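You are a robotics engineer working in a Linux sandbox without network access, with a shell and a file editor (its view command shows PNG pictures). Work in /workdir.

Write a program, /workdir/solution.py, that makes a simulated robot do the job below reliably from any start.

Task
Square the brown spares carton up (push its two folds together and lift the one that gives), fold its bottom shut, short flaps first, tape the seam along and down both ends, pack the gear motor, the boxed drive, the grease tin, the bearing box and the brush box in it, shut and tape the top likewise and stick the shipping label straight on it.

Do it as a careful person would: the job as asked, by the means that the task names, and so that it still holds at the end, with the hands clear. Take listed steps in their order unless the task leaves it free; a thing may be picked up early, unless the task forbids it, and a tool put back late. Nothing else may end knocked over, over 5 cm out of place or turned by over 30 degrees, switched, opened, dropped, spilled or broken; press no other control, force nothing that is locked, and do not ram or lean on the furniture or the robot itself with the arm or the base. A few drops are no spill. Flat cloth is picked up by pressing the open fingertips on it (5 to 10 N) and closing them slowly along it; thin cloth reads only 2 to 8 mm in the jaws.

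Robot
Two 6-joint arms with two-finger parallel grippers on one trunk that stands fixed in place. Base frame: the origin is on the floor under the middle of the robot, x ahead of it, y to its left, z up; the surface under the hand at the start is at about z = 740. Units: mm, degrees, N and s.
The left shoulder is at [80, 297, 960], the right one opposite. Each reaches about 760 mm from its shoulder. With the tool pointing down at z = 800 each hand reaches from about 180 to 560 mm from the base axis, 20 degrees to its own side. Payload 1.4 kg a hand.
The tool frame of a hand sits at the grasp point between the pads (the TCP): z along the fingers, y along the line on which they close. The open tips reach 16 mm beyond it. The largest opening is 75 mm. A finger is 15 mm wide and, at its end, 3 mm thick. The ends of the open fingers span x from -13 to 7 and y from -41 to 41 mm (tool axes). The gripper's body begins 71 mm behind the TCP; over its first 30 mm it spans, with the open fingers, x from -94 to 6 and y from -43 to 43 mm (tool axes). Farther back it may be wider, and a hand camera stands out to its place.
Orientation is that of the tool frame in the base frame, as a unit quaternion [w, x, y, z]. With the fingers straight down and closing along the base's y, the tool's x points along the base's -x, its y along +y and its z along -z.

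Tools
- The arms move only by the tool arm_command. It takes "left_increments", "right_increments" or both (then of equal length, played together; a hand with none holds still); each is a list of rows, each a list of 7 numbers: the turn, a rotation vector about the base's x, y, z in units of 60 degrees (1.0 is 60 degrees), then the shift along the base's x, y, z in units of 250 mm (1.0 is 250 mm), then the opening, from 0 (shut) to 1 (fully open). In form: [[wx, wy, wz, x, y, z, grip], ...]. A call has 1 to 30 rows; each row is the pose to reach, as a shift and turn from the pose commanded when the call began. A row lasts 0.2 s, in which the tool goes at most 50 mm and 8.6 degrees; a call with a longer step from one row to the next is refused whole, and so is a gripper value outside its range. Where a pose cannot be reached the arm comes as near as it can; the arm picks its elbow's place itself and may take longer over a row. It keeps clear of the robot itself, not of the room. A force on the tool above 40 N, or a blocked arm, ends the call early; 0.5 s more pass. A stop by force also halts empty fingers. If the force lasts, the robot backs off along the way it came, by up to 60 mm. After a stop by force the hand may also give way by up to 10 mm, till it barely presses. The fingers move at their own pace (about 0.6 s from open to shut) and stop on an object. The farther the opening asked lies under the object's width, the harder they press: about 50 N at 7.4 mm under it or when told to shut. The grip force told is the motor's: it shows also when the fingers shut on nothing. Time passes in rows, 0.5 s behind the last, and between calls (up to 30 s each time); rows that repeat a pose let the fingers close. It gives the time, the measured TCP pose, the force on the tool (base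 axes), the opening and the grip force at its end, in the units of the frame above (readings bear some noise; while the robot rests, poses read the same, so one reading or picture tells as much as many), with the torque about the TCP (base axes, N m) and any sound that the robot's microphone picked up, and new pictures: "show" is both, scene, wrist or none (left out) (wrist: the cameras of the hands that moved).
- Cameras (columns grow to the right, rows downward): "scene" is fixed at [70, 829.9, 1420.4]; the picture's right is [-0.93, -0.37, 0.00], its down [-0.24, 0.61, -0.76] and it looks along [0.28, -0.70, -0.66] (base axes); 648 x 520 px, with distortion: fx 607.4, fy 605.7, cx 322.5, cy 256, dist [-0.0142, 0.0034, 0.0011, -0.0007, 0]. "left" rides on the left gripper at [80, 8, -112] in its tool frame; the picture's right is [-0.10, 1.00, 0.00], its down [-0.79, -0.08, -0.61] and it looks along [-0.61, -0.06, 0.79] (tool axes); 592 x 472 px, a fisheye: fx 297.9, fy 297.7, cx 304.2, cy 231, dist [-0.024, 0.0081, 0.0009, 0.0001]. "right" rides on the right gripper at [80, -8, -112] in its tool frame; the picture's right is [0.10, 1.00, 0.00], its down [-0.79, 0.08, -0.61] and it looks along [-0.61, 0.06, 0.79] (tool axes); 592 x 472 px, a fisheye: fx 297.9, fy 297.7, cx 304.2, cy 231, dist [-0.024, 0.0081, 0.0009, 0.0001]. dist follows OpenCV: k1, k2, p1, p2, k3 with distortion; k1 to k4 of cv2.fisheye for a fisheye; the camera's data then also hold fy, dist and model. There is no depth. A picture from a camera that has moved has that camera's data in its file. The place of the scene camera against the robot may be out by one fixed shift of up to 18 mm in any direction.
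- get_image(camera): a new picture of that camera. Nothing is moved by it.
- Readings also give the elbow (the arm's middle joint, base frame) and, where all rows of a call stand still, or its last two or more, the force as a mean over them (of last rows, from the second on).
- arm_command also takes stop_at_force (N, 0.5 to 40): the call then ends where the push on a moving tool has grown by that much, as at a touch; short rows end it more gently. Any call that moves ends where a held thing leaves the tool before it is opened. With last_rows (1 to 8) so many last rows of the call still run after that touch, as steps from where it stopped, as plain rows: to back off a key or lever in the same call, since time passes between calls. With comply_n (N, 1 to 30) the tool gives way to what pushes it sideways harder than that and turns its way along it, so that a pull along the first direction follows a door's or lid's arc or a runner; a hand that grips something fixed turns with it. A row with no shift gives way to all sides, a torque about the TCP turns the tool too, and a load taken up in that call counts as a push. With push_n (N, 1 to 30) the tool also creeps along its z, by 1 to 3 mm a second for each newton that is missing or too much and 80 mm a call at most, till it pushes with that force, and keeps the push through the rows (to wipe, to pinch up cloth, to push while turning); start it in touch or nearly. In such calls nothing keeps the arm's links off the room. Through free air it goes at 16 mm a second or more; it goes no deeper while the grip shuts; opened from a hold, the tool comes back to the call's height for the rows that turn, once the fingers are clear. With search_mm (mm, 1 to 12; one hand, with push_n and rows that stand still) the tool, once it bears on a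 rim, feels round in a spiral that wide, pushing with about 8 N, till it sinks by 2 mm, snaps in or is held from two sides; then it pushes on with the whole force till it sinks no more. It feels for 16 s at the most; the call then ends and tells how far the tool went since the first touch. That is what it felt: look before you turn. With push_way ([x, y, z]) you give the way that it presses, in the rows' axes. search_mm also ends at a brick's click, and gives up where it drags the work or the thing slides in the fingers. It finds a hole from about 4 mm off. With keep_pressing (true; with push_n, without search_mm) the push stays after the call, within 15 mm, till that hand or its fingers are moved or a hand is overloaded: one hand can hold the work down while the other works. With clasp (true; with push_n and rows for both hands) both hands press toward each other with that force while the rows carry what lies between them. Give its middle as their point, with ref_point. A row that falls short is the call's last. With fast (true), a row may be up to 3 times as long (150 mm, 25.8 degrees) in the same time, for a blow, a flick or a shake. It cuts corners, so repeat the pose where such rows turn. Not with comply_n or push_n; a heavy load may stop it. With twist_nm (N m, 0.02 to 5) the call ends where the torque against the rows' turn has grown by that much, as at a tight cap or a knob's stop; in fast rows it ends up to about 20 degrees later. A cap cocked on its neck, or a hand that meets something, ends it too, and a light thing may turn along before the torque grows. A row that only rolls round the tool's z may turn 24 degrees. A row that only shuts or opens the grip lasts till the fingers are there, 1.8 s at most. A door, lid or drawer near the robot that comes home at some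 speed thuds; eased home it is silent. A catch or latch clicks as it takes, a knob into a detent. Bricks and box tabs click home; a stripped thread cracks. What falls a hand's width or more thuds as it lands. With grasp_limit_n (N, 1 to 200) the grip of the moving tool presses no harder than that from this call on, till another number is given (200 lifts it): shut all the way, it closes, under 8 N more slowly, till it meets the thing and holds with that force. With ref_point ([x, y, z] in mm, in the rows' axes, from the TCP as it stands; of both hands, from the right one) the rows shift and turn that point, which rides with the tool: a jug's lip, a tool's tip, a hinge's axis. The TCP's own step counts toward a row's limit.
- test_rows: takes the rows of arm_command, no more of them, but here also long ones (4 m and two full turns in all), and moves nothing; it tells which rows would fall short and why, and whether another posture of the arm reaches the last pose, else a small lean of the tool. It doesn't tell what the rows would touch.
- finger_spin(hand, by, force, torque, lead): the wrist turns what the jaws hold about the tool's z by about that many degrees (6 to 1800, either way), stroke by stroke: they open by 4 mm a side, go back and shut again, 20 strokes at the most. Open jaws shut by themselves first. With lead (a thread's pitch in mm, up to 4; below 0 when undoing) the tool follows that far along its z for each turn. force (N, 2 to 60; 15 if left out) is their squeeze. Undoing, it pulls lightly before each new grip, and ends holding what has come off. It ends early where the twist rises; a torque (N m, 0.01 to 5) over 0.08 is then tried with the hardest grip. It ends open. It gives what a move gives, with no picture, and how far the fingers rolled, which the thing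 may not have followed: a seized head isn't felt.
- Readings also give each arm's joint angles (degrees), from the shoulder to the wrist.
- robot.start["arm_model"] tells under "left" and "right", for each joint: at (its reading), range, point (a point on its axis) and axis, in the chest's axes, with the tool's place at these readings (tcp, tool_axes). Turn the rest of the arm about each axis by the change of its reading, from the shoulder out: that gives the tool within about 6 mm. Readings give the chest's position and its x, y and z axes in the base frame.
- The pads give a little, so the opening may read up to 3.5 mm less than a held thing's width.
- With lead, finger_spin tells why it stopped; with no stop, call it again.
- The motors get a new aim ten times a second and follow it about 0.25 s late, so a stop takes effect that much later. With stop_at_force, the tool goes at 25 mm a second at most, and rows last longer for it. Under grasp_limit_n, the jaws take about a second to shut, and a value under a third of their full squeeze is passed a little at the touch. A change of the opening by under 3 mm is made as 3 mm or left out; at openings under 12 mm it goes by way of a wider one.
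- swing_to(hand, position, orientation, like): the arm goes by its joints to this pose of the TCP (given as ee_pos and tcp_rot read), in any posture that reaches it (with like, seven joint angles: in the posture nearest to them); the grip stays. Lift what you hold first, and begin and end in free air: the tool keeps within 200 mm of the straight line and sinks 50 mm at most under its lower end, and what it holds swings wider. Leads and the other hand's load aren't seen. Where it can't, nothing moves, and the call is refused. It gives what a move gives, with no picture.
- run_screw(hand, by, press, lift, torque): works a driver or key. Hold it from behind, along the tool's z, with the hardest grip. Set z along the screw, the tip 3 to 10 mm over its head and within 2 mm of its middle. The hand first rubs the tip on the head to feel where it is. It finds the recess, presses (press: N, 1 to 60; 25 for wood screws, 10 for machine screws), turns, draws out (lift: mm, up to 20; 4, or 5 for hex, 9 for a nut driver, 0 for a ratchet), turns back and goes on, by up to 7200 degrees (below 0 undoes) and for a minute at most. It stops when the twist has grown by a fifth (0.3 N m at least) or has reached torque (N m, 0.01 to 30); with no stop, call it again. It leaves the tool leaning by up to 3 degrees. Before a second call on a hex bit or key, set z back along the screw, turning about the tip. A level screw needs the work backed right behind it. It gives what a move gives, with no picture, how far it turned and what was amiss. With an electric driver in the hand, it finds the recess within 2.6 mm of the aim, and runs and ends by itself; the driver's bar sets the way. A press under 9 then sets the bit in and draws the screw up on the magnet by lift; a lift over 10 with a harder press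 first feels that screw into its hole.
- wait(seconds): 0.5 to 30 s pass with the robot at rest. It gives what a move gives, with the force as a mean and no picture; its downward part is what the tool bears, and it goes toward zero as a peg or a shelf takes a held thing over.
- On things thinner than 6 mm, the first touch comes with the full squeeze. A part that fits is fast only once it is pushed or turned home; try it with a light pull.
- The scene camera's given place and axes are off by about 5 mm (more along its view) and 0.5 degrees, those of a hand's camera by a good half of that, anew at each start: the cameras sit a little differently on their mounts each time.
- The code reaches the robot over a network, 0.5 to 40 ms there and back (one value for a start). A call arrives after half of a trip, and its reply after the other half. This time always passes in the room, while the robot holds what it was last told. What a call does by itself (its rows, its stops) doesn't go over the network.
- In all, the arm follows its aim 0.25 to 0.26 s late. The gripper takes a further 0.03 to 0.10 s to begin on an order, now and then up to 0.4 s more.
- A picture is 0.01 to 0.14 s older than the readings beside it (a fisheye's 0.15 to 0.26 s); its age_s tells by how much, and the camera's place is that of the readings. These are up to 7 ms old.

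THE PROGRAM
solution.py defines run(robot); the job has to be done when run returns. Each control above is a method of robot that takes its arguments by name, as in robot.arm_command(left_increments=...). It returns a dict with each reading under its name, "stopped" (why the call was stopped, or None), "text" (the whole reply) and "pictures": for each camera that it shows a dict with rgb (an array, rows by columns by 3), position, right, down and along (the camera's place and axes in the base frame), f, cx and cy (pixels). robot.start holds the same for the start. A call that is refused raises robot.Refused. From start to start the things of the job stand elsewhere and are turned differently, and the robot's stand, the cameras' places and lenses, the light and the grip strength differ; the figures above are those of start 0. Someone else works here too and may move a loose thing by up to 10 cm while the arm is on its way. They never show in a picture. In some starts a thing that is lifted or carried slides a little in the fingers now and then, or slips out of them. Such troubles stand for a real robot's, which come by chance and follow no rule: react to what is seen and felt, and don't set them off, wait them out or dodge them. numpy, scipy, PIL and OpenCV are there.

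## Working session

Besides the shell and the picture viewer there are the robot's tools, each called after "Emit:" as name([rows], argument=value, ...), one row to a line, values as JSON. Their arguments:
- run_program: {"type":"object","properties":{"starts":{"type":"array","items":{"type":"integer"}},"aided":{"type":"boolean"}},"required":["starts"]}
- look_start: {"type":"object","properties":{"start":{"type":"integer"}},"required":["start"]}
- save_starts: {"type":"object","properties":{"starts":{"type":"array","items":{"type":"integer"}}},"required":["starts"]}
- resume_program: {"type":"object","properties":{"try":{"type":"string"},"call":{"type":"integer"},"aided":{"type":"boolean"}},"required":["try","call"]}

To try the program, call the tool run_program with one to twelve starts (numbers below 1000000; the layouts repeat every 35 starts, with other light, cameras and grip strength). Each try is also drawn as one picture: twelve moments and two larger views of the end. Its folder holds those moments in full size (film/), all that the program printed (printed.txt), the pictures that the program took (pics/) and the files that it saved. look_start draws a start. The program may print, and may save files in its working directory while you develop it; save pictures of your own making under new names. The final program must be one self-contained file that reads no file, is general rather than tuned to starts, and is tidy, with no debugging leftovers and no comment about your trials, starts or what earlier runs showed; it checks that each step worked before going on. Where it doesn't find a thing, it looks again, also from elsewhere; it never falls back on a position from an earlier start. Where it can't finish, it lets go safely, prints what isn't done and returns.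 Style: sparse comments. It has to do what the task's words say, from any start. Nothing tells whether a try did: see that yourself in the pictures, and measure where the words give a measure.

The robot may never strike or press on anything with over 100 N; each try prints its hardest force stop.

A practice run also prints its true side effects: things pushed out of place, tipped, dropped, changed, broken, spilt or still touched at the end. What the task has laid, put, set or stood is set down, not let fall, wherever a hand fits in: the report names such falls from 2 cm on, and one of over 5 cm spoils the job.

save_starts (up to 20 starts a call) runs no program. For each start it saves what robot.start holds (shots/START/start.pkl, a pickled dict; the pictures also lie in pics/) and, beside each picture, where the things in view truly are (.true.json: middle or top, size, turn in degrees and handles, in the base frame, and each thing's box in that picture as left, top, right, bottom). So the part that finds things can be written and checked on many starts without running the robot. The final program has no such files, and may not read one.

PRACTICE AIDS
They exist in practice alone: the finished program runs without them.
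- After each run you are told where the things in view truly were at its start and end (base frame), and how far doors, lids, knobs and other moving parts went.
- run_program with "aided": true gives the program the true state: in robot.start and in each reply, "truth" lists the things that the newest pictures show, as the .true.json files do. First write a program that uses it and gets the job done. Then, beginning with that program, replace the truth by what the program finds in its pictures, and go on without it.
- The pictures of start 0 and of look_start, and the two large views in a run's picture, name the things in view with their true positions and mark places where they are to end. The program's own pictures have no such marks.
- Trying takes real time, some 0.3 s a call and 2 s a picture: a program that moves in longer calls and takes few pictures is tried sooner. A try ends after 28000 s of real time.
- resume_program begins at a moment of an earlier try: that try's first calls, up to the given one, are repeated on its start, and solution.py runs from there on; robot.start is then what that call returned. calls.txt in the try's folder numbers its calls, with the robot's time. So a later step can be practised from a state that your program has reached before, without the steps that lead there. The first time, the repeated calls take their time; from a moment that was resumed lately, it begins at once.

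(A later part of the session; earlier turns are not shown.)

```bash
cd /workdir/src; sed -n 380,700p job.py
```

```text
        def poses(x):
            return c.crease(k) + apply(F, vec(0, s * x[:, 1:], up)), F @ aimed(-90 * s, x[:, :1])

        x, room = self.best(hand, poses, lo, hi, 30, ['carton'], lambda x: np.abs(x - best) @ (.1, .1))
        self.note('bend', x, room)
        return list(zip(*(a[0] for a in poses(x[None]))))

    def start_long_flap(self):
        """Bends the left long flap over the short ones, while the right hand's open fingers between them hold both down."""
        self.place_carton(for_taping=True)
        arms, c = self.arms, self.carton
        k = c.facing(Y)
        bent = Carton(c.centre, c.az, c.hinge, 30 * (np.arange(4) == k)).boxes()

        def poses(x):
            return tipped(c.at(0, 0, c.hinge - TABLE + vec(105, 25, -17)) - x[:, 1:, None] * c.out(k), aimed(azimuth(c.out(k)), x[:, :1]).repeat(3, 1))[:2]

        x, room = self.best('right', poses, (15, 0), (35, 30), 75, ['carton'], extra=bent[2:4] + bent[6:], enough=30)
        self.note('start', x, room)
        hold = [(p, R, 1) for p, R in zip(*(a[0] for a in poses(x[None])))]
        way = self.bending('left', [(0, 120), (0, 62), (28, 62), (42, 62), (57, 62), (28, 62), (28, 125)], (45, 75), (60, 95), (52, 90))

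        def go(stages, grip):
            arms.move({'left': [(*way[k], grip) for k in stages]}, speed=70, turn=25)

        self.travel(right=hold[0], left=(*way[0], .6))
        go([1], .6)
        self.pinch('left')
        arms.move({'right': hold[1:]}, speed=50)
        self.watch('wedged')
        go([2], 0)
        self.watch('started')
        arms.move({'right': [hold[1], hold[0], (hold[0][0] - 110 * c.out(k) + 20 * Z, *hold[0][1:])]}, speed=100)
        go([3, 4], 0)
        arms.ask('wait', seconds=12)
        self.watch('bent')
        go([5], 0)
        go([5, 6], .4)
        c.flaps[k] = 30
        self.see_carton()

    def fold_long(self):
        self.place_carton(for_taping=True)
        self.fold_pair([(55, 10, 38), (55, 2, 35)], lead=4 if self.packed else 0)
        self.carton.flaps[1::2] = 50
        self.see_carton()

    def pinning(self, along, force=0, up=0):
        """The left hand's open fingers on both long flaps."""
        c = self.carton
        return pushing('left', c.lid(along, 0, up), aimed(c.az, 29), -force * Z, 1)

    def hold_shut(self):
        arms = self.arms
        self.travel(left=self.pinning(-50, up=75))
        for height in (45, 22, 5, 2):
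            arms.track({'left': self.pinning(-50, up=height)}, tries=1)
        arms.move({'left': [self.pinning(-50, 20)]}, speed=40)
        self.carton.flaps[:] = 90
        self.watch('held')

    # Taping

    def holding(self, roller, G, force=0 * Z, weight=GUN_WEIGHT, grip=0):
        """The right hand's waypoint for a place of the gun's roller and a direction of its axes."""
        loads = (force, roller), (weight * Z, roller + G @ (GUN_MASS - ROLLER))
        return (*pressing('right', roller + G @ (HANDLE - ROLLER), G @ self.gun_grip, *loads), grip)

    def gun_load(self):
        return {'right': np.column_stack([(GUN_BALLS[:, :3] - HANDLE) @ self.gun_grip, GUN_BALLS[:, 3]])}

    def gun_room(self, centre, az, grip, cant=0):
        """How easily the hand comes to a gun that lies so, and lifts it, with a grip that is canted about the handle."""
        R = (rot(Z, az) @ rot(X, cant) @ grip)[..., None, :, :].repeat(3, -3)
        handle = (centre + apply(rot(Z, az), HANDLE))[..., None, :]
        way = handle + vec(0, 0, (0, 0, 70)) - vec(0, 85, 0)[:, None] * R[..., 2]
        return ease('right', way, R, hand_balls(52), TRUNK + self.boxes('tape gun')).min(-1)

    def carrying_grip(self, gun, *later):
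        """The grip and cant that best suit the gun where it lies and at later places, and the room that they leave."""
        lean, cant = (part.ravel() for part in np.meshgrid(np.arange(-30, 51, 5.0), np.arange(-12, 13, 4.0)))
        grips = aimed(180 * (lean < 20), lean)
        room = np.min([self.gun_room(place.centre, place.az, grips, cant * (place is gun)) for place in (gun, *later)], 0)
        k = (np.minimum(room, 10) - .03 * np.abs(lean - 20) - .3 * np.abs(cant)).argmax()
        self.note('grip', lean[k], cant[k], room[k])
        return grips[k], cant[k], room[k]

    def take_gun(self, grip, cant=0):
        arms, self.gun_grip = self.arms, grip

        def at(back=0, lift=0, weight=0, opening=.7):
            G = rot(Z, self.things['tape gun'].az) @ rot(X, cant)
            roller = self.things['tape gun'].at(*HANDLE) + G @ (ROLLER - HANDLE - back * grip[:, 2]) + lift * Z
            return self.holding(roller, G, weight=weight, grip=opening)

        self.travel(right=at(85))
        self.confirm('tape gun', 'right', 30)
        arms.move({'right': [at(60), at()]}, speed=70)
        arms.track({'right': at()}, within=2, tries=1, most=3)
        if not 17 < arms.grip('right', 0, hold=3, grasp_limit_n=200) < 27:
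            raise Failed('the gun is not between the fingers')
        self.watch('gripped', 'right')
        way, gun = [at(0, lift, GUN_WEIGHT, 0) for lift in (5, 75)], self.things.pop('tape gun')
        self.gun_home, self.load = self.gun_home or gun, ('right', gun, partial(self.put_gun, gun))
        arms.move({'right': way}, speed=80)
        return gun

    def put_gun(self, place):
        def at(by, weight=GUN_WEIGHT, opening=0):
            return self.holding(place.at(*ROLLER) + by, rot(Z, place.az), weight=weight, grip=opening)

        self.travel(right=at(75 * Z), loads=self.gun_load())
        self.arms.move({'right': [at(12 * Z)]}, speed=90)
        self.arms.move({'right': [at(0), at(0, 0)]}, speed=35)
        self.things['tape gun'], self.load = place, None
        self.arms.grip('right', .7)
        self.arms.move({'right': [at(-85 * rot(Z, place.az) @ self.gun_grip[:, 2], 0, .7)]})
        self.confirm('tape gun', 'right', 40)

    def parking_place(self, *grips):
        """Where the gun is out of the way, and can be reached with each of the grips."""
        work, boxes = self.work_place(), self.boxes('tape gun')
        if self.carton.name == 'flat carton':
            boxes.append(block(self.carton.at(0, -200), self.carton.az, (200, 200, 60)))

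        def score(x):
            centre = vec(x[:, 0], x[:, 1], TABLE)
            balls = centre[:, None] + apply(rot(Z, x[:, 2:]), GUN_BALLS[:, :3])
            reach = [2.5 * self.gun_room(centre, x[:, 2], grip) for grip in grips]
            clear = gaps(balls, GUN_BALLS[:, 3], boxes).min(-1)
            apart = (norm((balls - work)[..., :2]) - GUN_BALLS[:, 3]).min(-1) - 165
            inside = on_table(balls[:, 5:], self.corner).min(-1) - 20
            rooms = np.stack([*reach, clear, apart, inside])
            return np.minimum(rooms.min(0), 30) + .1 * np.minimum(rooms, 70).sum(0)

        x, room = search(score, (200, -750, -150), (700, -100, 130), size=480)
        self.note('park', x, room)
        return Thing('tape gun', x, x[2])

    def gun_ready(self):
        gun = self.things['tape gun']
        return self.gun_room(gun.centre, gun.az, WORKING_GRIP) > 2

    def turn_gun(self, wanted=WORKING_GRIP):
        """Lays the gun down anew, so that the hand can take it with the wanted grip."""
        grip, cant, _ = self.carrying_grip(self.things['tape gun'])
        place = self.parking_place(grip, wanted)
        self.take_gun(grip, cant)
        self.put_gun(place)

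    def roller_miss(self, roller):
        """Where the left camera sees the roller, less where it is thought to be; in the carton's axes."""
        c, (view,) = self.carton, self.views('left')
        fit = Fit([view], c, (4, 4, 1.5, .5, .5, .5, .5, .5), others=self.others('carton')).refine((15, 10, 7) + FINE)
        miss = tape_end(fit.settled()[0], fit.thing.lid(*roller), rot(Z, fit.thing.az))
        if miss is None:
            raise Failed('the roller is not to be seen')
        return miss

    def tape(self):
        """Tapes up the far end, along the seam and down the near end, where tipping the gun cuts the tape."""
        if not self.gun_ready():
            self.turn_gun()
        place = self.take_gun(WORKING_GRIP)
        self.hold_shut()
        arms, c = self.arms, self.carton
        A, wall = rot(Z, c.az), HALF[0] + ROLLER_RADIUS
        miss = np.zeros(3)  # how far the roller is off its place in the hand, in the gun's axes

        def at(along, up, tilt, push=0, press=0):
            G = A @ rot(-Y, tilt) @ np.column_stack([-Z, X, -Y])
            return self.holding(c.lid(along, 0, up) - G @ miss, G, A @ vec(push, 0, -press))

        def roller():
            p, R = arms.pose('right')
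            return (p + R @ WORKING_GRIP.T @ (ROLLER - HANDLE + miss) - c.lid()) @ A

        def go(*stages, speed=35, **how):
            arms.move({'right': [at(*stage) for stage in stages]}, speed=speed, **how)
            self.note(np.array(stages[-1]), roller(), miss)

        def correct(by):
            miss[:] += WORKING_GRIP @ arms.pose('right')[1].T @ A @ by

        def feel(axis, distance):
            correct((distance - roller() @ axis) * axis)

        self.travel(right=at(140, 40, 0), loads=self.gun_load())
        correct(self.roller_miss(roller()))
        go((160, 10, 0), (160, -40, 0), speed=80)
        go((wall, -40, 0, -6))
        feel(X, wall)
        go((wall, -40, 0, -8), hold=2)
        self.watch('wall')
        go((wall, 0, 0, -6), (wall + 2, 32, 0), (104, 30, 5), (102, 13, 8, 0, 7))
        feel(Z, 13)
        self.watch('top')
        arms.move({'left': [self.pinning(-85, 14)], 'right': [at(60, 13, 10, 0, 7)]}, speed=35)
        correct(self.roller_miss(roller()) * Y)
        go((32, 13, 12, 0, 7))
        low, lean, pin = aimed(c.az, 41), aimed(c.az - 45, 45), c.lid(25, 35)
        arms.move({'left': [self.pinning(-85), tipped(c.lid(-90, 10, 24), low, 1)]}, speed=60)
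        arms.move({'left': [tipped(c.lid(-90, 150, 35), low), tipped(c.lid(40, 150, 40), lean)]})
        go((-40, 13, 35, 0, 7), (-85, 13, 48, 0, 7))
        feel(Z, 13)
        arms.move({'left': [tipped(pin + 20 * Z, lean), tipped(pin, lean), pushing('left', pin, lean, -20 * Z)]}, speed=70)
        self.watch('pinned')
        go((-120, 13, 48, 0, 6))
        for beyond in (-158, -170, -182):
            go((beyond, 13 if beyond == -158 else 0, 48), (beyond, -18, 48))
            if roller()[2] < -8:
                break
        go((-wall, -18, 48, 5))
        feel(X, -wall)
        go((-wall, -47, 48, 6))
        go((-wall, -43, 26, 6), turn=15, hold=1)
        self.watch('cut')
        go((-165, -40, 30), speed=60)
        arms.move({'left': [tipped(pin + 20 * Z, lean), tipped(pin + 60 * Z + 130 * A[:, 1], lean)]})
        go((-175, 0, 40), (-160, 45, 40), speed=60)
        self.put_gun(place)
        self.see_carton()

    def gun_is_home(self):
        gun = self.things['tape gun']
        return norm(gun.centre - self.gun_home.centre) < 28 and abs(wrap(gun.az - self.gun_home.az)) < 15

    def return_gun(self):
        self.rest('left')
        grip, cant, room = self.carrying_grip(self.things['tape gun'], self.gun_home)
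        if room < 0:
            return self.turn_gun(self.carrying_grip(self.gun_home)[0])
        self.take_gun(grip, cant)
        self.put_gun(self.gun_home)

    # Labelling

    def take_label(self):
        """Pinches the end that sticks out of the feeder, with one finger above and one below, and draws the label off."""
        arms, c, feeder = self.arms, self.carton, self.things['label feeder']

        def poses(x):
            points = np.stack([feeder.at(-69, 0, 75), feeder.at(-190, 0, 125), c.at(-37, LABEL_ASIDE, 120), c.at(-90, LABEL_ASIDE, 190)])
            return tipped(points, aimed(vec(feeder.az, feeder.az, c.az, c.az), x[:, :1], 90 * np.sign(x[:, 1:])))[:2]

        x, room = self.best('left', poses, (42, -1), (52, 1), 45, ['label feeder', 'carton'], lambda x: .2 * np.abs(x[:, 0] - 48) - x[:, 1])
        self.note('label', x, room)
        self.label_grip = aimed(0, x[0], 90 * np.sign(x[1]))

        def at(along, up, grip):
            feeder = self.things['label feeder']
            return tipped(feeder.at(along, 0, 75 + up), rot(Z, feeder.az) @ self.label_grip, grip)

        self.rest('right')
        self.travel(left=at(-135, 10, .6))
        for along in (-98, -69):
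            self.confirm('label feeder', 'left', 25)
            arms.move({'left': [at(along, 2, .6)]}, speed=40)
        arms.track({'left': at(-69, 2, .6)}, within=2, tries=1, most=3)
        arms.move({'left': [at(-67, 10, 0)]}, hold=3, grasp_limit_n=200)
        arms.move({'left': [at(-90, 16, 0), at(-130, 22, 0), at(-190, 50, 0), at(-190, 130, 0)]}, speed=60)

    def stick_label(self):
        """Sets the hanging label's far end on the carton, and lowers the rest about that end."""
        self.take_label()
        arms = self.arms

        def at(slope, grip=0, back=0, up=0):
            c = self.carton
            point = c.lid(36 - 76 * cos(slope) - back, LABEL_ASIDE, 16 + 76 * sin(slope) + up)
            return tipped(point, rot(Z, c.az) @ self.label_grip, grip)

        self.travel(left=at(56, up=45), loads={'left': np.array([(x, 0, z, 22) for x in (-20, 20) for z in (40, 90)])})
        self.update_carton(self.views('left'))
        arms.move({'left': [at(56, up=15)]}, speed=50)
        arms.track({'left': at(56, up=12)}, within=1.5, tries=2, most=3)
        arms.move({'left': [at(slope) for slope in (56, 45, 30, 15, 0)]}, speed=30)
        arms.grip('left', .2)
        arms.move({'left': [at(0, .2, 15, 4), at(0, .2, 45, 20), at(0, .2, 55, 70)]}, speed=35)
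        self.see_carton()

    def rub_label(self):
        arms, c = self.arms, self.carton

        def at(along, grip, force=0, up=0):
            return pushing('left', c.lid(along, LABEL_ASIDE, up), aimed(c.az - 10, 24), -force * Z, grip)

        self.rest('right')
        self.travel(left=at(0, 0, up=40))
        for grip, stops in ((0, (0, 42)), (0, (0, -42)), (.65, (0, 42)), (.65, (0, -42))):
            arms.move({'left': [at(0, grip, up=15), at(0, grip), at(0, grip, 9)]}, speed=50, hold=2)
            arms.move({'left': [at(stops[1], grip, 9)]}, speed=25, hold=3)
            arms.move({'left': [at(stops[1], grip), at(stops[1], grip, up=20)]}, speed=60)
        arms.shift('left', 50 * Z)

    # Turning over

    def lay_down(self):
        """Clasps the carton by a top corner and rolls it over its far edge, so that its open end faces the robot."""
        arms, c, place = self.arms, self.carton, self.work_place()
        u, v = c.out(0), c.out(1)
        start, end = c.at(-96), place + 135 * u + max(0, 140 - on_table(place, self.corner)) * X
        # Each stage: the share of the way, the distance short of the end, the height, and the hands' roll.
        share, back, height, roll = np.array([(0, 0, 162, 0), (.3, 160, 215, 8), (.7, 170, 255, 16), (1, 180, 280, 22), (1, 150, 266, 22),
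                                              (1, 100, 258, 22), (1, 50, 241, 22), (1, 0, 216, 22)], float).T
        pivots = start + share[:, None] * (end - back[:, None] * u - start) + height[:, None] * Z

        def poses(x, s):
            """The pad of the lower finger meets the wall with its edge, which holds and yet lets the carton swing."""
            R = rot(v, x[:, :1] + roll) @ aimed(c.az - 90 * s, x[:, 1:2], -90 * s) @ rot(-Y, x[:, 2:])
            return pivots + s * HALF[1] * v - TIP * R[..., 2] + 37.5 * R[..., 1] * np.sign(R[..., 2:, 1]), R

        ways = {}
        for h in HANDS:
            x, room = self.best(h, lambda x: poses(x, SIDE[h]), (-60, 30, -10), (10, 34, 15), 75, ['carton'],
                                lambda x: np.abs(x - (-30, 32, 4)) @ (.1, .2, .2))
            self.note('clasp', h, x, room)
            ways[SIDE[h]] = h, *(a[0] for a in poses(x[None], SIDE[h]))

        def at(k, gap=0, force=0, up=0):
```

```bash
cd /workdir/src; sed -n 700,1010p job.py; cat dev.py | sed -n 1,157p
```

```text
        def at(k, gap=0, force=0, up=0):
            return [(*pressing(h, p[k] + gap * s * v + up * Z, R[k], (-force * s * v, pivots[k] + HALF[1] * s * v)), 1) for s, (h, p, R) in ways.items()]

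        self.travel(**dict(zip(HANDS, at(0, 40, up=30))))
        arms.both([at(0, 15), at(0), at(0, 0, 8)], speed=50)
        self.guesses = [Lying('lying carton', end - back * u, c.az) for back in (74, 170)]
        arms.both([at(k, 0, 8) for k in range(1, len(pivots))], speed=65)
        self.watch('laid')
        arms.both([at(-1), at(-1, 30, up=5)], speed=60)
        self.things['carton'], self.guesses = self.guesses[0], [c]
        self.see_carton()

    def set_upright(self):
        """Takes the lying carton by a long flap and stands it on its bottom."""
        arms, c, place = self.arms, self.carton, self.work_place()
        tip, share = vec(0, 0, 10, 27, 45, 63, 80, 90, 90), vec(0, 0, .2, .45, .7, .9, 1, 1, 1)
        height = 118.5 * cos(tip) + 92.5 * sin(tip) + vec(0, *[16] * 7, 0)
        centres = c.centre + share[:, None] * (place - c.centre) + height[:, None] * Z
        roof = [(c.at(0, 0, 235), rot(Z, c.az), vec(92.5, 83.5, 2))]
        boxes, options = TRUNK + self.boxes('carton'), []
        for hand in HANDS:
            def poses(x):
                A = rot(Z, c.az + share * (SIDE[hand] * x[:, 2:] - c.az)) @ rot(Y, tip)
                p, R = centres + apply(A, vec(-76, 81.7 * SIDE[hand], x[:, 1:2])), A @ aimed(0, x[:, :1])
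                return np.hstack([p, p[:, (0, -1)] - 50 * R[..., 2][:, (0, -1)]]), np.hstack([R, R[:, (0, -1)]])

            def score(x):
                p, R = poses(x)
                rooms = [ease(hand, p, R, hand_balls(45), boxes).min(-1), ease(hand, p[:, 0], R[:, 0], hand_balls(45), roof),
                         ease(hand, p[:, 0], R[:, 0], PALM, c.boxes())]
                return np.minimum(np.min(rooms, 0), 15) - np.abs(x - (75, 20, 50)) @ (.05, .02, .02)

            x, room = search(score, (60, -40, 0), (95, 70, 90), size=120)
            options.append((room, hand, *(a[0] for a in poses(x[None])), SIDE[hand] * x[2], x))
        self.note('upright', [(round(o[0]), o[1][0], o[5]) for o in options])
        _, hand, p, R, az = max(options, key=lambda option: option[0])[:5]
        self.rest(OTHER[hand])
        self.travel(**{hand: (p[-2], R[-2], .6)})
        arms.move({hand: [(p[0], R[0], .6)]}, speed=70)
        self.pinch(hand)
        self.guesses = [Lying(c.name, centres[3], c.az + .45 * (az - c.az)), Carton(centres[4], c.az + .7 * (az - c.az), UPRIGHT), Carton(place, az, UPRIGHT)]
        arms.move({hand: [(a, b, 0) for a, b in zip(p[1:-3], R[1:-3])]}, speed=80, turn=28)
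        self.watch('hanging')
        arms.move({hand: [(p[-3], R[-3], 0)]}, speed=30)
        self.release(hand, (p[-1], R[-1]), self.guesses[-1])

    # Packing

    def splay(self):
        """Bends the short flaps outward, both at once, to let a hand and its camera into the carton."""
        self.place_carton()
        arms, c = self.arms, self.carton
        stages = [(0, 115), (0, 66), (-25, 66), (-50, 66), (-74, 66), (-55, 66), (-40, 66), (-40, 120)]
        ways = {h: self.bending(h, stages, (10, -10), (50, 40), (25, 0)) for h in HANDS}

        def go(stages, grip, **how):
            arms.move({h: [(*way[k], grip) for k in stages] for h, way in ways.items()}, **how)

        self.travel(**{h: (*way[0], .6) for h, way in ways.items()})
        go([1], .6, speed=70)
        self.pinch(*HANDS)
        go([2, 3, 4], 0, turn=30)
        self.watch('splayed')
        go([5, 6], 0, turn=30)
        go([6, 7], .4, speed=70)
        c.flaps[::2] = -40
        self.see_carton()

    def grasp(self, thing, turn, lean, offset=0):
        """The tool's pose on one of the goods, in the thing's own axes."""
        R = aimed(turn, lean)
        return heading(turn) * np.asarray(offset)[..., None] + max(8, thing.size[2] - 18) * Z - TIP * R[..., 2], R

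    def grasp_options(self, thing, carton):
        """For each hand and width to be spanned: the best turn of the tool at each of the LEANS, and the room that it leaves."""
        length, width, _ = thing.size
        A, boxes = rot(Z, thing.az), TRUNK + self.boxes(thing.name, 'carton') + carton.boxes(4.5)
        for hand, span in product(HANDS, {width, length}):
            if SIDE[hand] * thing.centre[1] > -60 and span < 60:
                turns = np.arange(0, 360, 15 if thing.name == 'grease tin' else 90 if length == width else 180) + 90.0 * (span != width)
                p, R = self.grasp(thing, turns[:, None], LEANS)
                p, R = thing.centre + apply(A, p), A @ R
                room = np.minimum(*(ease(hand, p - back * R[..., 2], R, hand_balls(span + 20), boxes) for back in (0, 70)))
                sight = p[..., None, :] + np.linspace(.1, .7, 7)[:, None] * apply(R, CAMERA[hand])[..., None, :]
                room = np.minimum(room, gaps(sight, 0, boxes).min(-1) - 8)
                yield hand, span, turns[room.argmax(0)], room.max(0)

    def plan_packing(self, thing):
        """The best grasp and way into the carton."""
        c, (length, width, tall) = self.carton, thing.size
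        far = c.out(c.facing(X))
        left = np.cross(Z, far)
        slot = c.centre + SLOTS[thing.name][0] * far + SLOTS[thing.name][1] * left
        packed = [box for other in self.packed for box in other.boxes()]
        height = vec(0, 30, 70, 110, 150, 195)[:, None]
        plans = []
        for hand, span, turns, outside in self.grasp_options(thing, c):
            along = length + width - span
            corners = np.array(list(product((-.5, 0, .5), (-.5, .5), (0, 1)))) * (along, span, tall)
            play = max(0, along - 50) / 2.5

            def poses(x):
                lean, offset, ahead, aside, yaw, pitch, roll = x[:, :7].T
                p, R = self.grasp(thing, 0.0, lean, offset * play)
                A = rot(Z, azimuth(-SIDE[hand] * left) + yaw) @ rot(X, roll) @ rot(-Y, pitch)
                low = apply(A[:, None], corners)[..., 2].min(1, keepdims=True)
                foot = slot + ahead[:, None] * far + aside[:, None] * left + (FLOOR - TABLE - low + x[:, 11:]) * Z
                way = (foot + apply(A, p))[:, None] + height * (Z + x[:, None, 7:8] * far + x[:, None, 8:9] * left)
                share = (height[:, 0] / 195) ** 1.5
                B = rot(-left, x[:, 9:10] * share) @ rot(far, x[:, 10:11] * share) @ A[:, None]
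                return way, B @ R[:, None], way[:, :, None] + apply(B[:, :, None], (corners - p[:, None])[:, None]), foot, A

            def rooms(x):
                p, R, load, foot, _ = poses(x)
                walls = (HALF[:2] - 3.6 - np.abs((load[:, :-1] - c.centre) @ rot(Z, c.az))[..., :2]).min((1, 2, 3))
                reach, clear = joints_for(hand, p, R)[1].min(-1), ease(hand, p, R, hand_balls(span + 12), c.boxes(20), False).min(-1)
                others = np.minimum(gaps(load[:, :2], 0, packed).min((1, 2)), 3 + ease(hand, p[:, 0], R[:, 0], hand_balls(span + 12), packed, False))
                return np.stack([np.interp(x[:, 0], LEANS, outside), reach, clear, walls, others]), norm(foot - slot)

            def score(x):
                room, off = rooms(x)
                tilt = np.hypot(x[:, 5], x[:, 6])
                lack = np.maximum(vec(6, 5, 11, 6, 5)[:, None] - room, 0)
                return -lack.sum(0) - .15 * off - .1 * tilt - np.maximum(tilt - 16, 0) - .05 * np.abs(x[:, 4]) - np.abs(x[:, 1]) - .2 * x[:, 11]

            x, value = search(score, (-25, -1, -8, -8, -10, -16, -16, -.3, -.4, -5, -25, 0), (20, 1, 8, 8, 10, 16, 16, .3, .4, 35, 25, 8), rounds=12)
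            p, R, _, foot, A = (a[0] for a in poses(x[None]))
            turn = turns[np.abs(LEANS - x[0]).argmin()]
            plans.append(dict(value=value, hand=hand, span=span, grasp=self.grasp(thing, turn, x[0], x[1] * play), way=list(zip(p, R)), x=x,
                              rooms=rooms(x[None])[0][:, 0], place=thing.put(foot, azimuth(A[:, 0]) + 90 * (span != width), FLOOR)))
        return max(plans, key=lambda plan: plan['value'])

    def easiest_grasp(self, thing, carton):
        """The grasp that leaves the most room. It may be askew, since the closing jaws turn the thing straight."""
        plans = []
        for skew in (0, -10, 10, -20, 20):
            for hand, span, turns, room in self.grasp_options(thing.put(thing.centre, thing.az + skew), carton):
                value = np.minimum(room, 10) - .05 * np.abs(LEANS) - .25 * abs(skew)
                k = value.argmax()
                plans.append(dict(value=value[k], hand=hand, span=span + abs(skew) / 2, skew=skew, grasp=self.grasp(thing, turns[k] + skew, LEANS[k])))
            if max(plan['value'] for plan in plans) > 5:
                break
        return max(plans, key=lambda plan: plan['value'])

    def plan_relay(self, thing):
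        """A grasp, and a free spot near the arm from which the thing can be taken with upright fingers."""
        plan = self.easiest_grasp(thing, self.carton)
        hand, (p, R) = plan['hand'], plan['grasp']
        boxes = self.boxes(thing.name) + [block(self.work_place(), 90, (330, 170, 165))]
        base = vec(60, 300 * SIDE[hand], TABLE)

        def poses(x):
            spot, A = base + x[:, :1] * heading(x[:, 1]), rot(Z, x[:, 1] + x[:, 2] - azimuth(-R[:, 0]))
            return spot, spot + apply(A, p), A @ R

        def score(x):
            spot, p, R = poses(x)
            free = gaps(spot + 20 * Z, thing.size[0] / 2, boxes)
            room = np.minimum(np.minimum(ease(hand, p, R, hand_balls(75), TRUNK + boxes), free - 15), on_table(spot, self.corner) - 50)
            return np.minimum(room, 15) + .1 * np.minimum(gaps(spot + 90 * Z, 0, boxes), 120) - .1 * np.abs(x[:, 0] - 330) - .02 * np.abs(x[:, 2])

        x = search(score, (250, -70, -70), (520, 70, 70), size=120)[0]
        spot, p, Q = (a[0] for a in poses(x[None]))
        self.note('relay', plan['value'], plan['skew'], x)
        return dict(plan, way=[(p, Q), (p + 30 * Z, Q), (p + 95 * Z, Q)], place=thing.put(spot, azimuth((Q @ R.T)[:, 0]) + plan['skew']))

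    def carry(self, name, plan):
        """Takes one of the goods and sets it down as planned."""
        arms, hand, planned, (p, R) = self.arms, plan['hand'], self.things[name], plan['grasp']
        wide, size = min(1, (plan['span'] + 22) / 75), vec(*planned.size)
        balls = np.column_stack([(vec((-.3, .3), 0, .5) * size - p) @ R, [size[1] * .6] * 2])

        def at(back):
            thing = self.things[name]
            A = rot(Z, planned.az + wrap(thing.az - planned.az, 90) * (name != 'grease tin'))
            return thing.centre + A @ (p - back * R[:, 2]), A @ R

        def put(way, place):
            self.travel(loads={hand: balls}, **{hand: (*way[-1], 0)})
            arms.move({hand: [(*pose, 0) for pose in way[-2:0:-1]]}, speed=80)
            arms.move({hand: [(*way[0], 0)]}, speed=35)
            self.note('down', arms.pose(hand)[0] - arms.aim(hand)[0])
            self.things[name], self.load, grip = place, None, min(1, (arms.opening(hand) + 13) / 75)
            arms.grip(hand, grip)
            arms.move({hand: [(*pose, grip) for pose in way[1:]]}, speed=90)

        self.rest(OTHER[hand])
        self.travel(**{hand: (*at(75), wide)})
        free = arms.trail(hand)
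        for back, within in ((32, 32), (0, 20)):
            self.confirm(name, hand, within, back > 0)
            arms.move({hand: [(*at(back), wide)]}, speed=45)
            self.note('trail', free, arms.trail(hand))
            if (arms.trail(hand) - free) @ at(0)[1][:, 2] > 11 or norm(arms.trail(hand) - free) > 25:
                raise Failed('the fingers have met something')
        arms.track({hand: (*at(0), wide)}, within=2, tries=1, most=3)
        if not 15 < arms.grip(hand, 0, hold=2, grasp_limit_n=SQUEEZE[name]) < plan['span'] + 6:
            raise Failed('the %s is not between the fingers' % name)
        lift = [(at(0)[0] + up * Z, at(0)[1]) for up in (0, 30, 95)]
        thing = self.things.pop(name)
        self.load = hand, thing, partial(put, lift, thing)
        arms.move({hand: [(*lift[-1], 0)]}, speed=90)
        self.note('lifted', arms.opening(hand), arms.pose(hand)[0] - arms.aim(hand)[0])
        put(plan['way'], plan['place'])

    def make_room(self, thing):
        """Sets the carton aside if it is in the way of taking a thing."""
        c, boxes = self.carton, self.others('carton')
        rim = c.at(np.linspace(-1, 1, 7)[:, None] * HALF[0], vec(-1, 0, 1) * HALF[1], 20)

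        def value(shift):
            aside = c.put(c.centre + shift, c.az)
            room = min(gaps(rim + shift, 0, boxes).min() - 15, on_table(aside.centre, self.corner) - 85, 470 - aside.centre[0], 0)
            return min(self.easiest_grasp(thing, aside)['value'], 5) + shift.any() * (room - 1.5 - .01 * norm(shift))

        shift = max((vec(x, y, 0) for x in (0, -50, 50) for y in (0, -65, 65, -130, 130)), key=value)
        self.note('room', shift, value(shift), value(0 * shift))
        if shift.any():
            self.turn_carton(c.centre + shift, c.az)

    def pack(self, name):
        self.place_carton()
        plan = self.plan_packing(self.things[name])
        self.note('plan', plan['hand'], plan['value'], plan['rooms'], plan['x'])
        if plan['rooms'][0] < 8 and plan['rooms'].min() < 3:
            self.make_room(self.things[name])
            self.carry(name, self.plan_relay(self.things[name]))
            self.place_carton()
            plan = self.plan_packing(self.things[name])
            self.note('plan', plan['hand'], plan['value'], plan['rooms'], plan['x'])
        self.carry(name, plan)
        self.packed.append(self.things.pop(name))
        self.see_carton()

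    # The course of the job

    def let_go(self):
        """Draws the hands back from whatever they are at, and puts back what one of them still holds."""
        arms, (holder, thing, put_back) = self.arms, self.load or (None, None, None)
        if holder and arms.grip(holder, 0) < 12:
            self.things[thing.name], self.load, holder = thing.put(arms.tip(holder), thing.az), None, None
        for hand in HANDS:
            (p, R), grip = arms.pose(hand), 0 if hand == holder else min(1, (arms.opening(hand) + 20) / 75)
            up = max(50, self.carton.lid(up=110)[2] - p[2]) if hand == holder and self.carton.name == 'carton' else 50
            with suppress(Failed):
                arms.move({hand: [(p, R, grip)]}, hold=2)
                arms.move({hand: [(p - 50 * R[:, 2], R, grip), (p - 50 * R[:, 2] + up * Z, R, grip)]}, speed=60)
        if holder:
            put_back()

    def look_again(self, name):
        if self.things:
            self.see_carton()
        if name in self.things:
            c, found = self.carton, self.find_again(name)
            if name in GOODS and gaps(self.things[name].at(0, 0, 100), 0, [block(c.centre, c.az, 2 * HALF + 400 * Z)]) < (0 if found else 40):
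                self.packed.append(self.things.pop(name))  # it has left the fingers over the carton
            elif not found:
                raise Failed('the %s is not to be found' % name)

    def attempt(self, action, done=None, name=None):
        """Does a step until it is seen to be done. `name` is the loose thing that it needs."""
        trouble = None
        for _ in range(8):
            try:
                if trouble and not isinstance(trouble, Moved):
                    self.let_go()
                    self.look_again(name)
                trouble = None
                if not (done and done()):
                    action()
                if not done or done():
                    return
            except Failed as failure:
                trouble = failure
                self.note('AGAIN', failure)
        raise Failed(trouble or 'it does not take effect')

    def closing(self, end):
        def flaps(k):
            return self.carton.flaps[k::2]

        return [('fold the short %s flaps' % end, self.fold_short, lambda: flaps(0).min() > 72),
                ('start a long %s flap' % end, self.start_long_flap, lambda: flaps(1).max() > 15),
                ('fold the long %s flaps' % end, self.fold_long, lambda: flaps(1).min() > 33),
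                ('tape the ' + end, self.tape, lambda: self.carton.taped, 'tape gun')]

    def steps(self):
        def upright():
            return self.carton.name == 'carton' and self.carton.hinge == UPRIGHT

        return [('look round', self.survey),
                ('lay the gun ready', self.turn_gun, self.gun_ready, 'tape gun'),
                ('square the carton', self.square, lambda: self.carton.name == 'tube'),
                ('stand the carton up', self.stand_up, lambda: self.carton.name == 'carton'),
                *self.closing('bottom'),
                ('lay the carton down', self.lay_down, lambda: self.carton.name == 'lying carton'),
                ('set the carton upright', self.set_upright, upright),
                ('spread the short flaps', self.splay, lambda: self.carton.flaps[::2].max() < -22),
                *[('pack the ' + name, partial(self.pack, name), lambda name=name: name not in self.things, name) for name in GOODS],
                *self.closing('top'),
                ('stick the label on', self.stick_label, lambda: self.carton.labelled, 'label feeder'),
                ('rub the label down', self.rub_label),
                ('put the gun back', self.return_gun, self.gun_is_home, 'tape gun'),
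                ('clear the hands', partial(self.rest, *HANDS))]


import pickle, base64, json, sys, time
import builtins
OUT = []
def print(*a, end='\n', loud=False):
    OUT.append(' '.join(map(str, a)) + end)
    if loud: builtins.print(*a)
np.set_printoptions(precision=1, suppress=True, linewidth=200)
PARTS = {'left wall': ((-116.7,0,0), None), 'right wall': ((116.7,0,0), None), 'back wall': ((0,0,81.7), None), 'carton': ((0,0,-81.7), None)}
for e_, s_ in (('bottom', -1), ('top', 1)):
    PARTS.update({'left %s flap' % e_: ((-116.7,46.7*s_,0), (0,0,-s_)), 'right %s flap' % e_: ((116.7,46.7*s_,0), (0,0,s_)),
                  'front %s flap' % e_: ((0,50.5*s_,-81.7), (s_,0,0)), 'back %s flap' % e_: ((0,50.5*s_,81.7), (-s_,0,0))})
def merged(shots):
    return {t['name'].replace('brown spares ', '').replace('carton ', '').replace('red ', ''): t for s in shots for t in s['truth'] or []}
def cpose(t):
    M, W = [], []
    for k, v in t.items():
        if k in PARTS:
            p, a = PARTS[k]
            if a is None: M.append(p); W.append(v['centre'])
            else:
                for s in (-50, 50): M.append(vec(*p) + s * vec(*a)); W.append(vec(*v['pivot']) + s * vec(*v['axis']))
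    M, W = np.array(M, float), np.array(W, float)
    if len(M) < 3: return None
    R = Rotation.align_vectors(W - W.mean(0), M - M.mean(0))[0].as_matrix()
    return W.mean(0) - R @ M.mean(0), R
def true_thing(name, t):
    az = t['yaw'] + (0 if name == 'tape gun' else 90)
    return Thing(name, t['centre'], wrap(az, 180) if name != 'tape gun' else az)
def true_flat(t):
    k = next(k for k in ('left wall', 'back wall', 'right wall') if k in t); az = azimuth(-vec(*t[k]['axis']))
    if 'carton' in t: az = t['carton']['yaw'] + 90
    return Thing('flat carton', vec(*t[k]['centre']) - {'l': 116, 'b': -79.5, 'r': -115.5}[k[0]] * heading(az + 90), az)
def true_carton(t, old):
    c, A = cpose(t); end = 'top' if A[2, 1] > 0 else 'bottom'
    az = old.az + wrap(azimuth(A[:, 0]) - old.az, 180)
    new = Carton(c, az, old.hinge, old.flaps)
    for name, way in (('left', -A[:, 0]), ('right', A[:, 0]), ('front', -A[:, 2]), ('back', A[:, 2])):
        if '%s %s flap' % (name, end) in t: new.flaps[new.facing(way)] = t['%s %s flap' % (name, end)]['now']
    return new
def describe(t):
    r = cpose(t)
    if r is None: return 'unseen'
    c, A = r; w = [v['now'] for k, v in t.items() if k.endswith('t wall')][:1]
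    fl = ' '.join('%s=%d' % (''.join(x[0] for x in k.split()[:2]), v['now']) for k, v in sorted(t.items()) if 'flap' in k and abs(v['now']) > 2)
    return 'c%s az%.0f tip%.0f lean%.0f w%s %s' % (np.round(c), wrap(azimuth(A[:, 2]) + 45, 180) + 45, np.degrees(np.arccos(np.clip(-A[2, 1], -1, 1))), np.degrees(np.arcsin(A[2, 2])), w, fl)


class DevArms(Arms):
    def picture(self, hand):
        s = Arms.picture(self, hand); s['truth'] = self.read.get('truth'); s['time'] = self.read['time_s']; s['tag'] = LOG['tag']
        LOG['shots'].append(dict(s, calibration=dict(vars(s['calibration'])), rgb=cv2.imencode('.png', s['rgb'])[1], belief=pickle.dumps(plain(LOG['job']))))
        return s
    def ask(self, control, **args):
        t0 = time.time(); r = Arms.ask(self, control, **args); LOG['wall'][control] = LOG['wall'].get(control, 0) + time.time() - t0
        for ln in r.get('text', '').split('\n'):
            if (ln.split(':')[0] not in r or ' hand ' in ln.split(':')[0] or 'sound' in ln or ln.startswith('stopped')) and 'joints allow' not in ln and ln.strip() and ln != 'taken':
                print('   >> %.0f' % r['time_s'], ln[:220])
        return r


def plain(job):
    def pack(v):
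        if isinstance(v, Thing): return ('#', type(v).__name__, dict(vars(v)))
        if isinstance(v, list): return [pack(x) for x in v]
        return {k: pack(x) for k, x in v.items()} if isinstance(v, dict) else v
    return pack({k: v for k, v in vars(job).items() if k not in ('arms', 'load')})
def unpack(v):
    if isinstance(v, tuple) and len(v) == 3 and isinstance(v[0], str) and v[0] == '#':
        o = object.__new__(globals()[v[1]]); o.__dict__.update(v[2]); o.__dict__.setdefault('size', SIZES.get(o.name)); return o
    if isinstance(v, list): return [unpack(x) for x in v]
    return {k: unpack(x) for k, x in v.items()} if isinstance(v, dict) else v
LOG = dict(shots=[], marks=[], tag='', wall={}, step='')


class Dev(Job):
    def __init__(self, robot):
        Job.__init__(self, robot); self.arms = DevArms(robot); LOG['job'] = self
    def note(self, *a):
        if a and isinstance(a[0], str) and a[0] == 'AGAIN':
            import traceback; e = a[1]; print('AGAIN t=%.0f' % self.arms.read['time_s'], LOG['step'], str(e)[:110], [f.name + ':%d' % f.lineno for f in traceback.extract_tb(e.__traceback__)][1:4], loud=True)
            LOG['again'] = LOG.get('again', 0) + 1
            if LOG['again'] > PATIENCE: raise Failed('out of patience')
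            return
        print(' ', *[np.round(x, 1) if isinstance(x, float) else x for x in a])
    def watch(self, tag='', cam='scene'):
        if not WATCH: return
        t = merged([dict(truth=self.arms.ask('get_image', camera=cam).get('truth')) if cam == 'scene' else self.arms.picture(cam)])
        if cam == 'right' and 'handles' in t.get('tape gun', {}):
            g = t['tape gun']; p, R = self.arms.pose('right'); G = R @ self.gun_grip.T
            print('  ~', tag, 'gun in hand: centre', (vec(*g['centre']) - p) @ G + HANDLE - 29 * Z, 'handle', (vec(*g['handles'][0]) - p) @ G + HANDLE - vec(-93.4, -17, 29), self.arms.opening('right'), self.arms.read['right_finger_force']); return t
        print('  ~', tag, describe(t), *[('%s%s' % (h[0], np.round(self.arms.pose(h)[0] - self.arms.aim(h)[0]))) for h in HANDS])
        return t
    def views(self, *hands):
        LOG['tag'] = sys._getframe(1).f_code.co_name + '/' + sys._getframe(2).f_code.co_name
        if SETTLE and LOG['tag'].startswith(('look', 'confirm')):
            a = self.arms.ask('get_image', camera=hands[0])['pictures'][hands[0]]; self.arms.ask('wait', seconds=.5); v = Job.views(self, *hands); b = v[0].shot
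            g = [np.float32(cv2.cvtColor(s['rgb'], cv2.COLOR_RGB2GRAY))[:330] for s in (a, b)]; print('  settle', np.round(cv2.phaseCorrelate(*g)[0], 1), end=';'); return v
        return Job.views(self, *hands)
    def survey(self):
        Job.survey(self); t = merged(LOG['shots'])
        if t: print('  corner', self.corner[:2], *[compare(v, t) for v in self.things.values()])
    def update_carton(self, views):
        g = self.carton; fit = Job.update_carton(self, views); t = merged([v.shot for v in views]); c = self.carton
        print('  seen' if fit else '  UNSEEN', 'moved', np.round(c.centre - g.centre)[:2], round(c.az - g.az), compare(c, t), 'sh%.0f' % getattr(c, 'shear', 0), np.round(getattr(c, 'flaps', [])), '|', describe(t))
        if 'label' in LOG['step'] and 'shipping label' in t and cpose(t):
            T = true_carton(t, c); print('    label', (vec(*t['shipping label']['centre']) - T.centre) @ rot(Z, T.az), t['shipping label']['yaw'] + 90 - T.az, t['shipping label']['foot_top_z'])
        if 'pack' in LOG['step'] and self.packed and self.packed[-1].name in t and cpose(t):
            k = self.packed[-1]; T = true_carton(t, c)
            print('    ', k.name, np.round((vec(*t[k.name]['centre']) - T.centre) @ rot(Z, T.az - 90)), t[k.name]['yaw'], 'plan', np.round((k.centre - g.centre) @ rot(Z, g.az - 90))[:2], {a: v for a, v in t[k.name].items() if 'tilt' in a or 'lean' in a})
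        return fit
    def spot(self, name, views, *a):
        g = self.things[name]; ok = Job.spot(self, name, views, *a); c = self.things[name]
        print('  spot' if ok else '  UNSPOTTED', 'moved', np.round(c.centre - g.centre)[:2], round(c.az - g.az), compare(c, merged([v.shot for v in views])))
        return ok
    def roller_miss(self, roller):
        seen = Job.roller_miss(self, roller); t = merged(LOG['shots'][-1:]); g = t.get('tape gun', {}); G = self.arms.pose('right')[1] @ self.gun_grip.T; err = None
        if 'handles' in g:
            d = unit(vec(*g['handles'][0]) - vec(*g['centre'])); e = unit(G @ vec(-93.4, -17, 0))
            T = rot(np.cross(e, d), np.degrees(np.arccos(e @ d))) @ G; c = self.carton; A = rot(Z, c.az); now = cpose(t)
            err = (vec(*g['centre']) + T @ vec(141, -50, 0) - c.lid(*roller) + ((c.centre - now[0]) * (1, 1, 0) if now else 0)) @ A
        print('  aim', seen, 'true', err); return seen


def compare(c, t):
    try:
        if c.name == 'label feeder': l = t['shipping label']; T = true_thing(c.name, dict(l, centre=vec(*l['centre']) + 26 * heading(l['yaw'] + 90)))
        elif c.name == 'flat carton': T = true_flat(t)
        elif c.name == 'carton': T = true_carton(t, c)
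        elif c.name == 'tube': p, A = cpose(t); T = Thing('tube', p, azimuth(A[:, 1]))
        elif c.name == 'lying carton': p, A = cpose(t); T = Thing('tube', p + 38.5 * A[:, 1], azimuth(-A[:, 1]))
        else: T = true_thing(c.name, t[c.name])
    except Exception: return c.name[:4] + '?'
    return '%s(%d,%d,%d)' % (c.name[:4], *np.round(c.centre - T.centre)[:2], round(wrap(c.az - T.az, 180 if c.name == 'carton' else min(180, c.period))))


def NOTE(*a):
    if a[0] != 'find' or a[2] < .5 or a[3] < .3: print('   ', *['%.2f' % x if isinstance(x, (float, np.floating)) else x for x in a], end=';')


def run(robot):
    job = Dev(robot); first = 0
    if RESUME:
        first, state, job.arms.sent, *cal = pickle.loads(base64.b64decode(RESUME)); job.__dict__.update(unpack(state)); job.arms.calibration.__dict__.update(*cal)
    try:
        for k, (name, *step) in enumerate(job.steps()):
            if first <= k < LAST:
                LOG["tag"] = LOG["step"] = name; print('[%d] %s t=%.0f' % (k, name, job.arms.read['time_s'])); job.attempt(*step)
                LOG['marks'].append((k + 1, job.arms.read['time_s'], pickle.dumps((k + 1, plain(job), job.arms.sent, dict(vars(job.arms.calibration))))))
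    except Failed as e:
        import traceback; print('FAILED', LOG['step'], str(e)[:110], [f.name + ':%d' % f.lineno for f in traceback.extract_tb(e.__traceback__)][1:4], loud=True)
    finally:
        print('offsets', *job.arms.calibration.offsets)
        print('wall', {k: round(v) for k, v in LOG['wall'].items()}, 'cpu %.0f' % time.process_time())
        open('log.txt', 'w').write(''.join(OUT))
        pickle.dump({k: v for k, v in LOG.items() if k != 'job'}, open('log.pkl', 'wb'))
```

```bash
cd /workdir; cp -r src src_110; cat dev/sub.py; cat /tmp/t30.py; cat dev/closetest.py; cat dev/vt.py; grep -n "packed" dev/*.py src/*.py | cut -c1-170
```

```text
def sub(f,*pairs):
    f='/workdir/src/'+f; s=open(f).read()
    for a,b in pairs:
        assert s.count(a)==1,(f,s.count(a),a)
        s=s.replace(a,b)
    open(f,'w').write(s)
def span(f,start,end,new):
    f='/workdir/src/'+f; s=open(f).read(); assert s.count(start)==1,(s.count(start),start)
    a=s.index(start); b=s.index(end,a) if end else len(s)
    open(f,'w').write(s[:a]+new+s[b:])
exec(open('/workdir/dev/vt.py').read())
def NOTE(*a): print('   ',*['%.2f'%x if isinstance(x,(float,np.floating)) else x for x in a])
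ims=[]
for run,name,t0,t1 in (('110_start30','gear motor',440,450),('110_start26','grease tin',525,552),('110_start25','grease tin',478,495)):
  for s in shots(run):
    if t0<s['time']<=t1+1 and s['tag'].startswith('confirm'):
        v=view(s); b=belief(s); old=b['things'][name]; oth=[x for k,t in b['things'].items() if k!=name for x in t.boxes()]
        print(run,s['time'],compare(old,merged([s])))
        f0=Fit([v],old.put(old.centre,old.az),(30,30,15),True,oth).refine((15,10,7)+FINE); print('   own',f0.support(),f0.thing.centre-old.centre,f0.thing.az-old.az)
        f=find([v],old.put(old.centre,old.az),oth,norm(GRID-old.centre)<130,True)
        if f: print('   best',f.support(),f.value,f.thing.centre-old.centre,f.thing.az-old.az)
        ims+=draw([f or f0])
sheet([i[:360,60:540] for i in ims[:8]],4)
exec(open('/workdir/dev/vt.py').read())
from multiprocessing import Pool
cases=pickle.load(open('/workdir/data/closeups.pkl','rb'))
if len(sys.argv)>1: cases=[c for c in cases if c[1][:4] in sys.argv[1:]]
def one(c):
    global NOTE
    tag,name,s=c; v=view(s); b=belief(s); g=b['things'][name]; got=[]
    NOTE=lambda *a:got.append(a)
    others=[x for k,t in b['things'].items() if k!=name for x in t.boxes()]
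    f=find([v],g,others,norm(GRID-g.centre)<130,True); T=true_thing(name,merged([s])[name])
    lean=np.degrees(np.arccos(-s['poses'][s['hand']][1][2,2]))
    line='%s %s %s lean%d share %.2f fill %.2f paint %.2f '%(tag,name[:4],s['tag'][:4],lean,*got[-1][2:5])+(compare(f.thing,merged([s])) if f else 'NONE')+' guess'+compare(g,merged([s]))[4:]
    bad=not f or norm(f.thing.centre-T.centre)>32 or abs(wrap(f.thing.az-T.az,min(180,LOOKS[name][2])))>9 or got[-1][2]<.6
    if not f: f=Fit([v],g,(30,30,15),True,others).refine((15,10,7)+FINE)
    im=draw([f],.5)[0]; cv2.putText(im,tag[-5:],(3,12),0,.45,(0,255,255))
    return bad,line,im
out=Pool(2).map(one,cases); bad=[o for o in out if o[0]]
print(len(bad),'of',len(out)); print('\n'.join(o[1] for o in bad))
if bad: sheet([o[2] for o in bad[:25]],5)
import os; os.environ['OMP_NUM_THREADS']=os.environ['OPENBLAS_NUM_THREADS']='1'
import glob,pickle,time,sys
for f in ('core','arms','world','eyes','job','dev'): exec(open('/workdir/src/%s.py'%f).read())
cv2.setNumThreads(1)
def view(s,cal=None):
    s=dict(s,rgb=cv2.imdecode(s['rgb'],1))
    if 'calibration' not in s or cal:
        cal=cal or Calibration(); h=s['hand']
        if 'calibration' in s:
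            old=Calibration(); old.__dict__.update(s['calibration']); i=HANDS.index(h)
            rd={k:(*old.command(k,*v[:2],0)[:2],v[2]) for k,v in s['poses'].items()}; p,R=s['poses'][h][:2]
            s=dict(s,poses=rd,position=rd[h][0]+rd[h][1]@(R.T@(s['position']-p)-old.offsets[i,6:]))
        s=cal.placed(s,h,s['poses'][h][:2]); s['poses']={k:(*cal.true(k,*v[:2]),v[2]) for k,v in s['poses'].items()}
    else:
        c=Calibration(); c.__dict__.update(s['calibration']); s['calibration']=c
    return View(s)
def shots(run,tag=None):
    return [s for d in sorted(glob.glob('/workdir/runs/%s'%run+('' if '_' in run else '*')+'/log.pkl')) for s in pickle.load(open(d,'rb'))['shots'] if tag in (None,s['tag'])]
def belief(s):
    b=unpack(pickle.loads(s['belief']))
    for t in b['things'].values():
        if isinstance(t,Carton) and not hasattr(t,'shear'): t.shear=0.
    return b
def draw(fits,k=1,crop=None):
    ims={}
    for f in fits:
        P=marked(f.thing.outline(),f.marks)
        for v,e,(seen,n,w,like) in zip(f.views,f.errors,f.edges(1)):
            im=ims.setdefault(id(v),cv2.resize(np.uint8(v.shot['rgb'][...,::-1]*(.6+.4*v.free[...,None])),None,fx=k,fy=k,interpolation=cv2.INTER_CUBIC if k>=1 else cv2.INTER_AREA))
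            for p,l in zip(v.project(P[seen],e),like.max(1)): cv2.circle(im,tuple(np.int32(((p+.5)*k-.5)*8)),8,(255,255,0) if l>.45 else (0,0,255),-1,8,3)
    return [np.ascontiguousarray(im[::-1,::-1]) for im in ims.values()]
def sheet(ims,c,name='/tmp/m.png'):
    ims=list(ims)
    while len(ims)%c: ims.append(ims[0]*0)
    cv2.imwrite(name,np.vstack([np.hstack(ims[i:i+c]) for i in range(0,len(ims),c)]))
print=builtins.print
dev/s13.py:4:    j=object.__new__(m.Job); j.packed=[]; j.things={'carton':m.Carton((cx,cy),90,m.UPRIGHT,(-40,0,-40,0))}
dev/s13.py:11:        j.packed.append(p['place'])
src/dev.py:109:        if 'pack' in LOG['step'] and self.packed and self.packed[-1].name in t and cpose(t):
src/dev.py:110:            k = self.packed[-1]; T = true_carton(t, c)
src/job.py:6:        self.things, self.corner, self.packed = {}, None, []
src/job.py:370:        self.fold_pair([(54, 0, 35), (48, -24, 27), (44, -33, 23) if self.packed else (34, -44, 19)], 28 if self.packed else 5)
src/job.py:424:        self.fold_pair([(55, 10, 38), (55, 2, 35)], lead=4 if self.packed else 0)
src/job.py:793:        packed = [box for other in self.packed for box in other.boxes()]
src/job.py:816:                others = np.minimum(gaps(load[:, :2], 0, packed).min((1, 2)), 3 + ease(hand, p[:, 0], R[:, 0], hand_balls(span + 12), packed, False))
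src/job.py:931:        self.packed.append(self.things.pop(name))
src/job.py:956:                self.packed.append(self.things.pop(name))  # it has left the fingers over the carton
```

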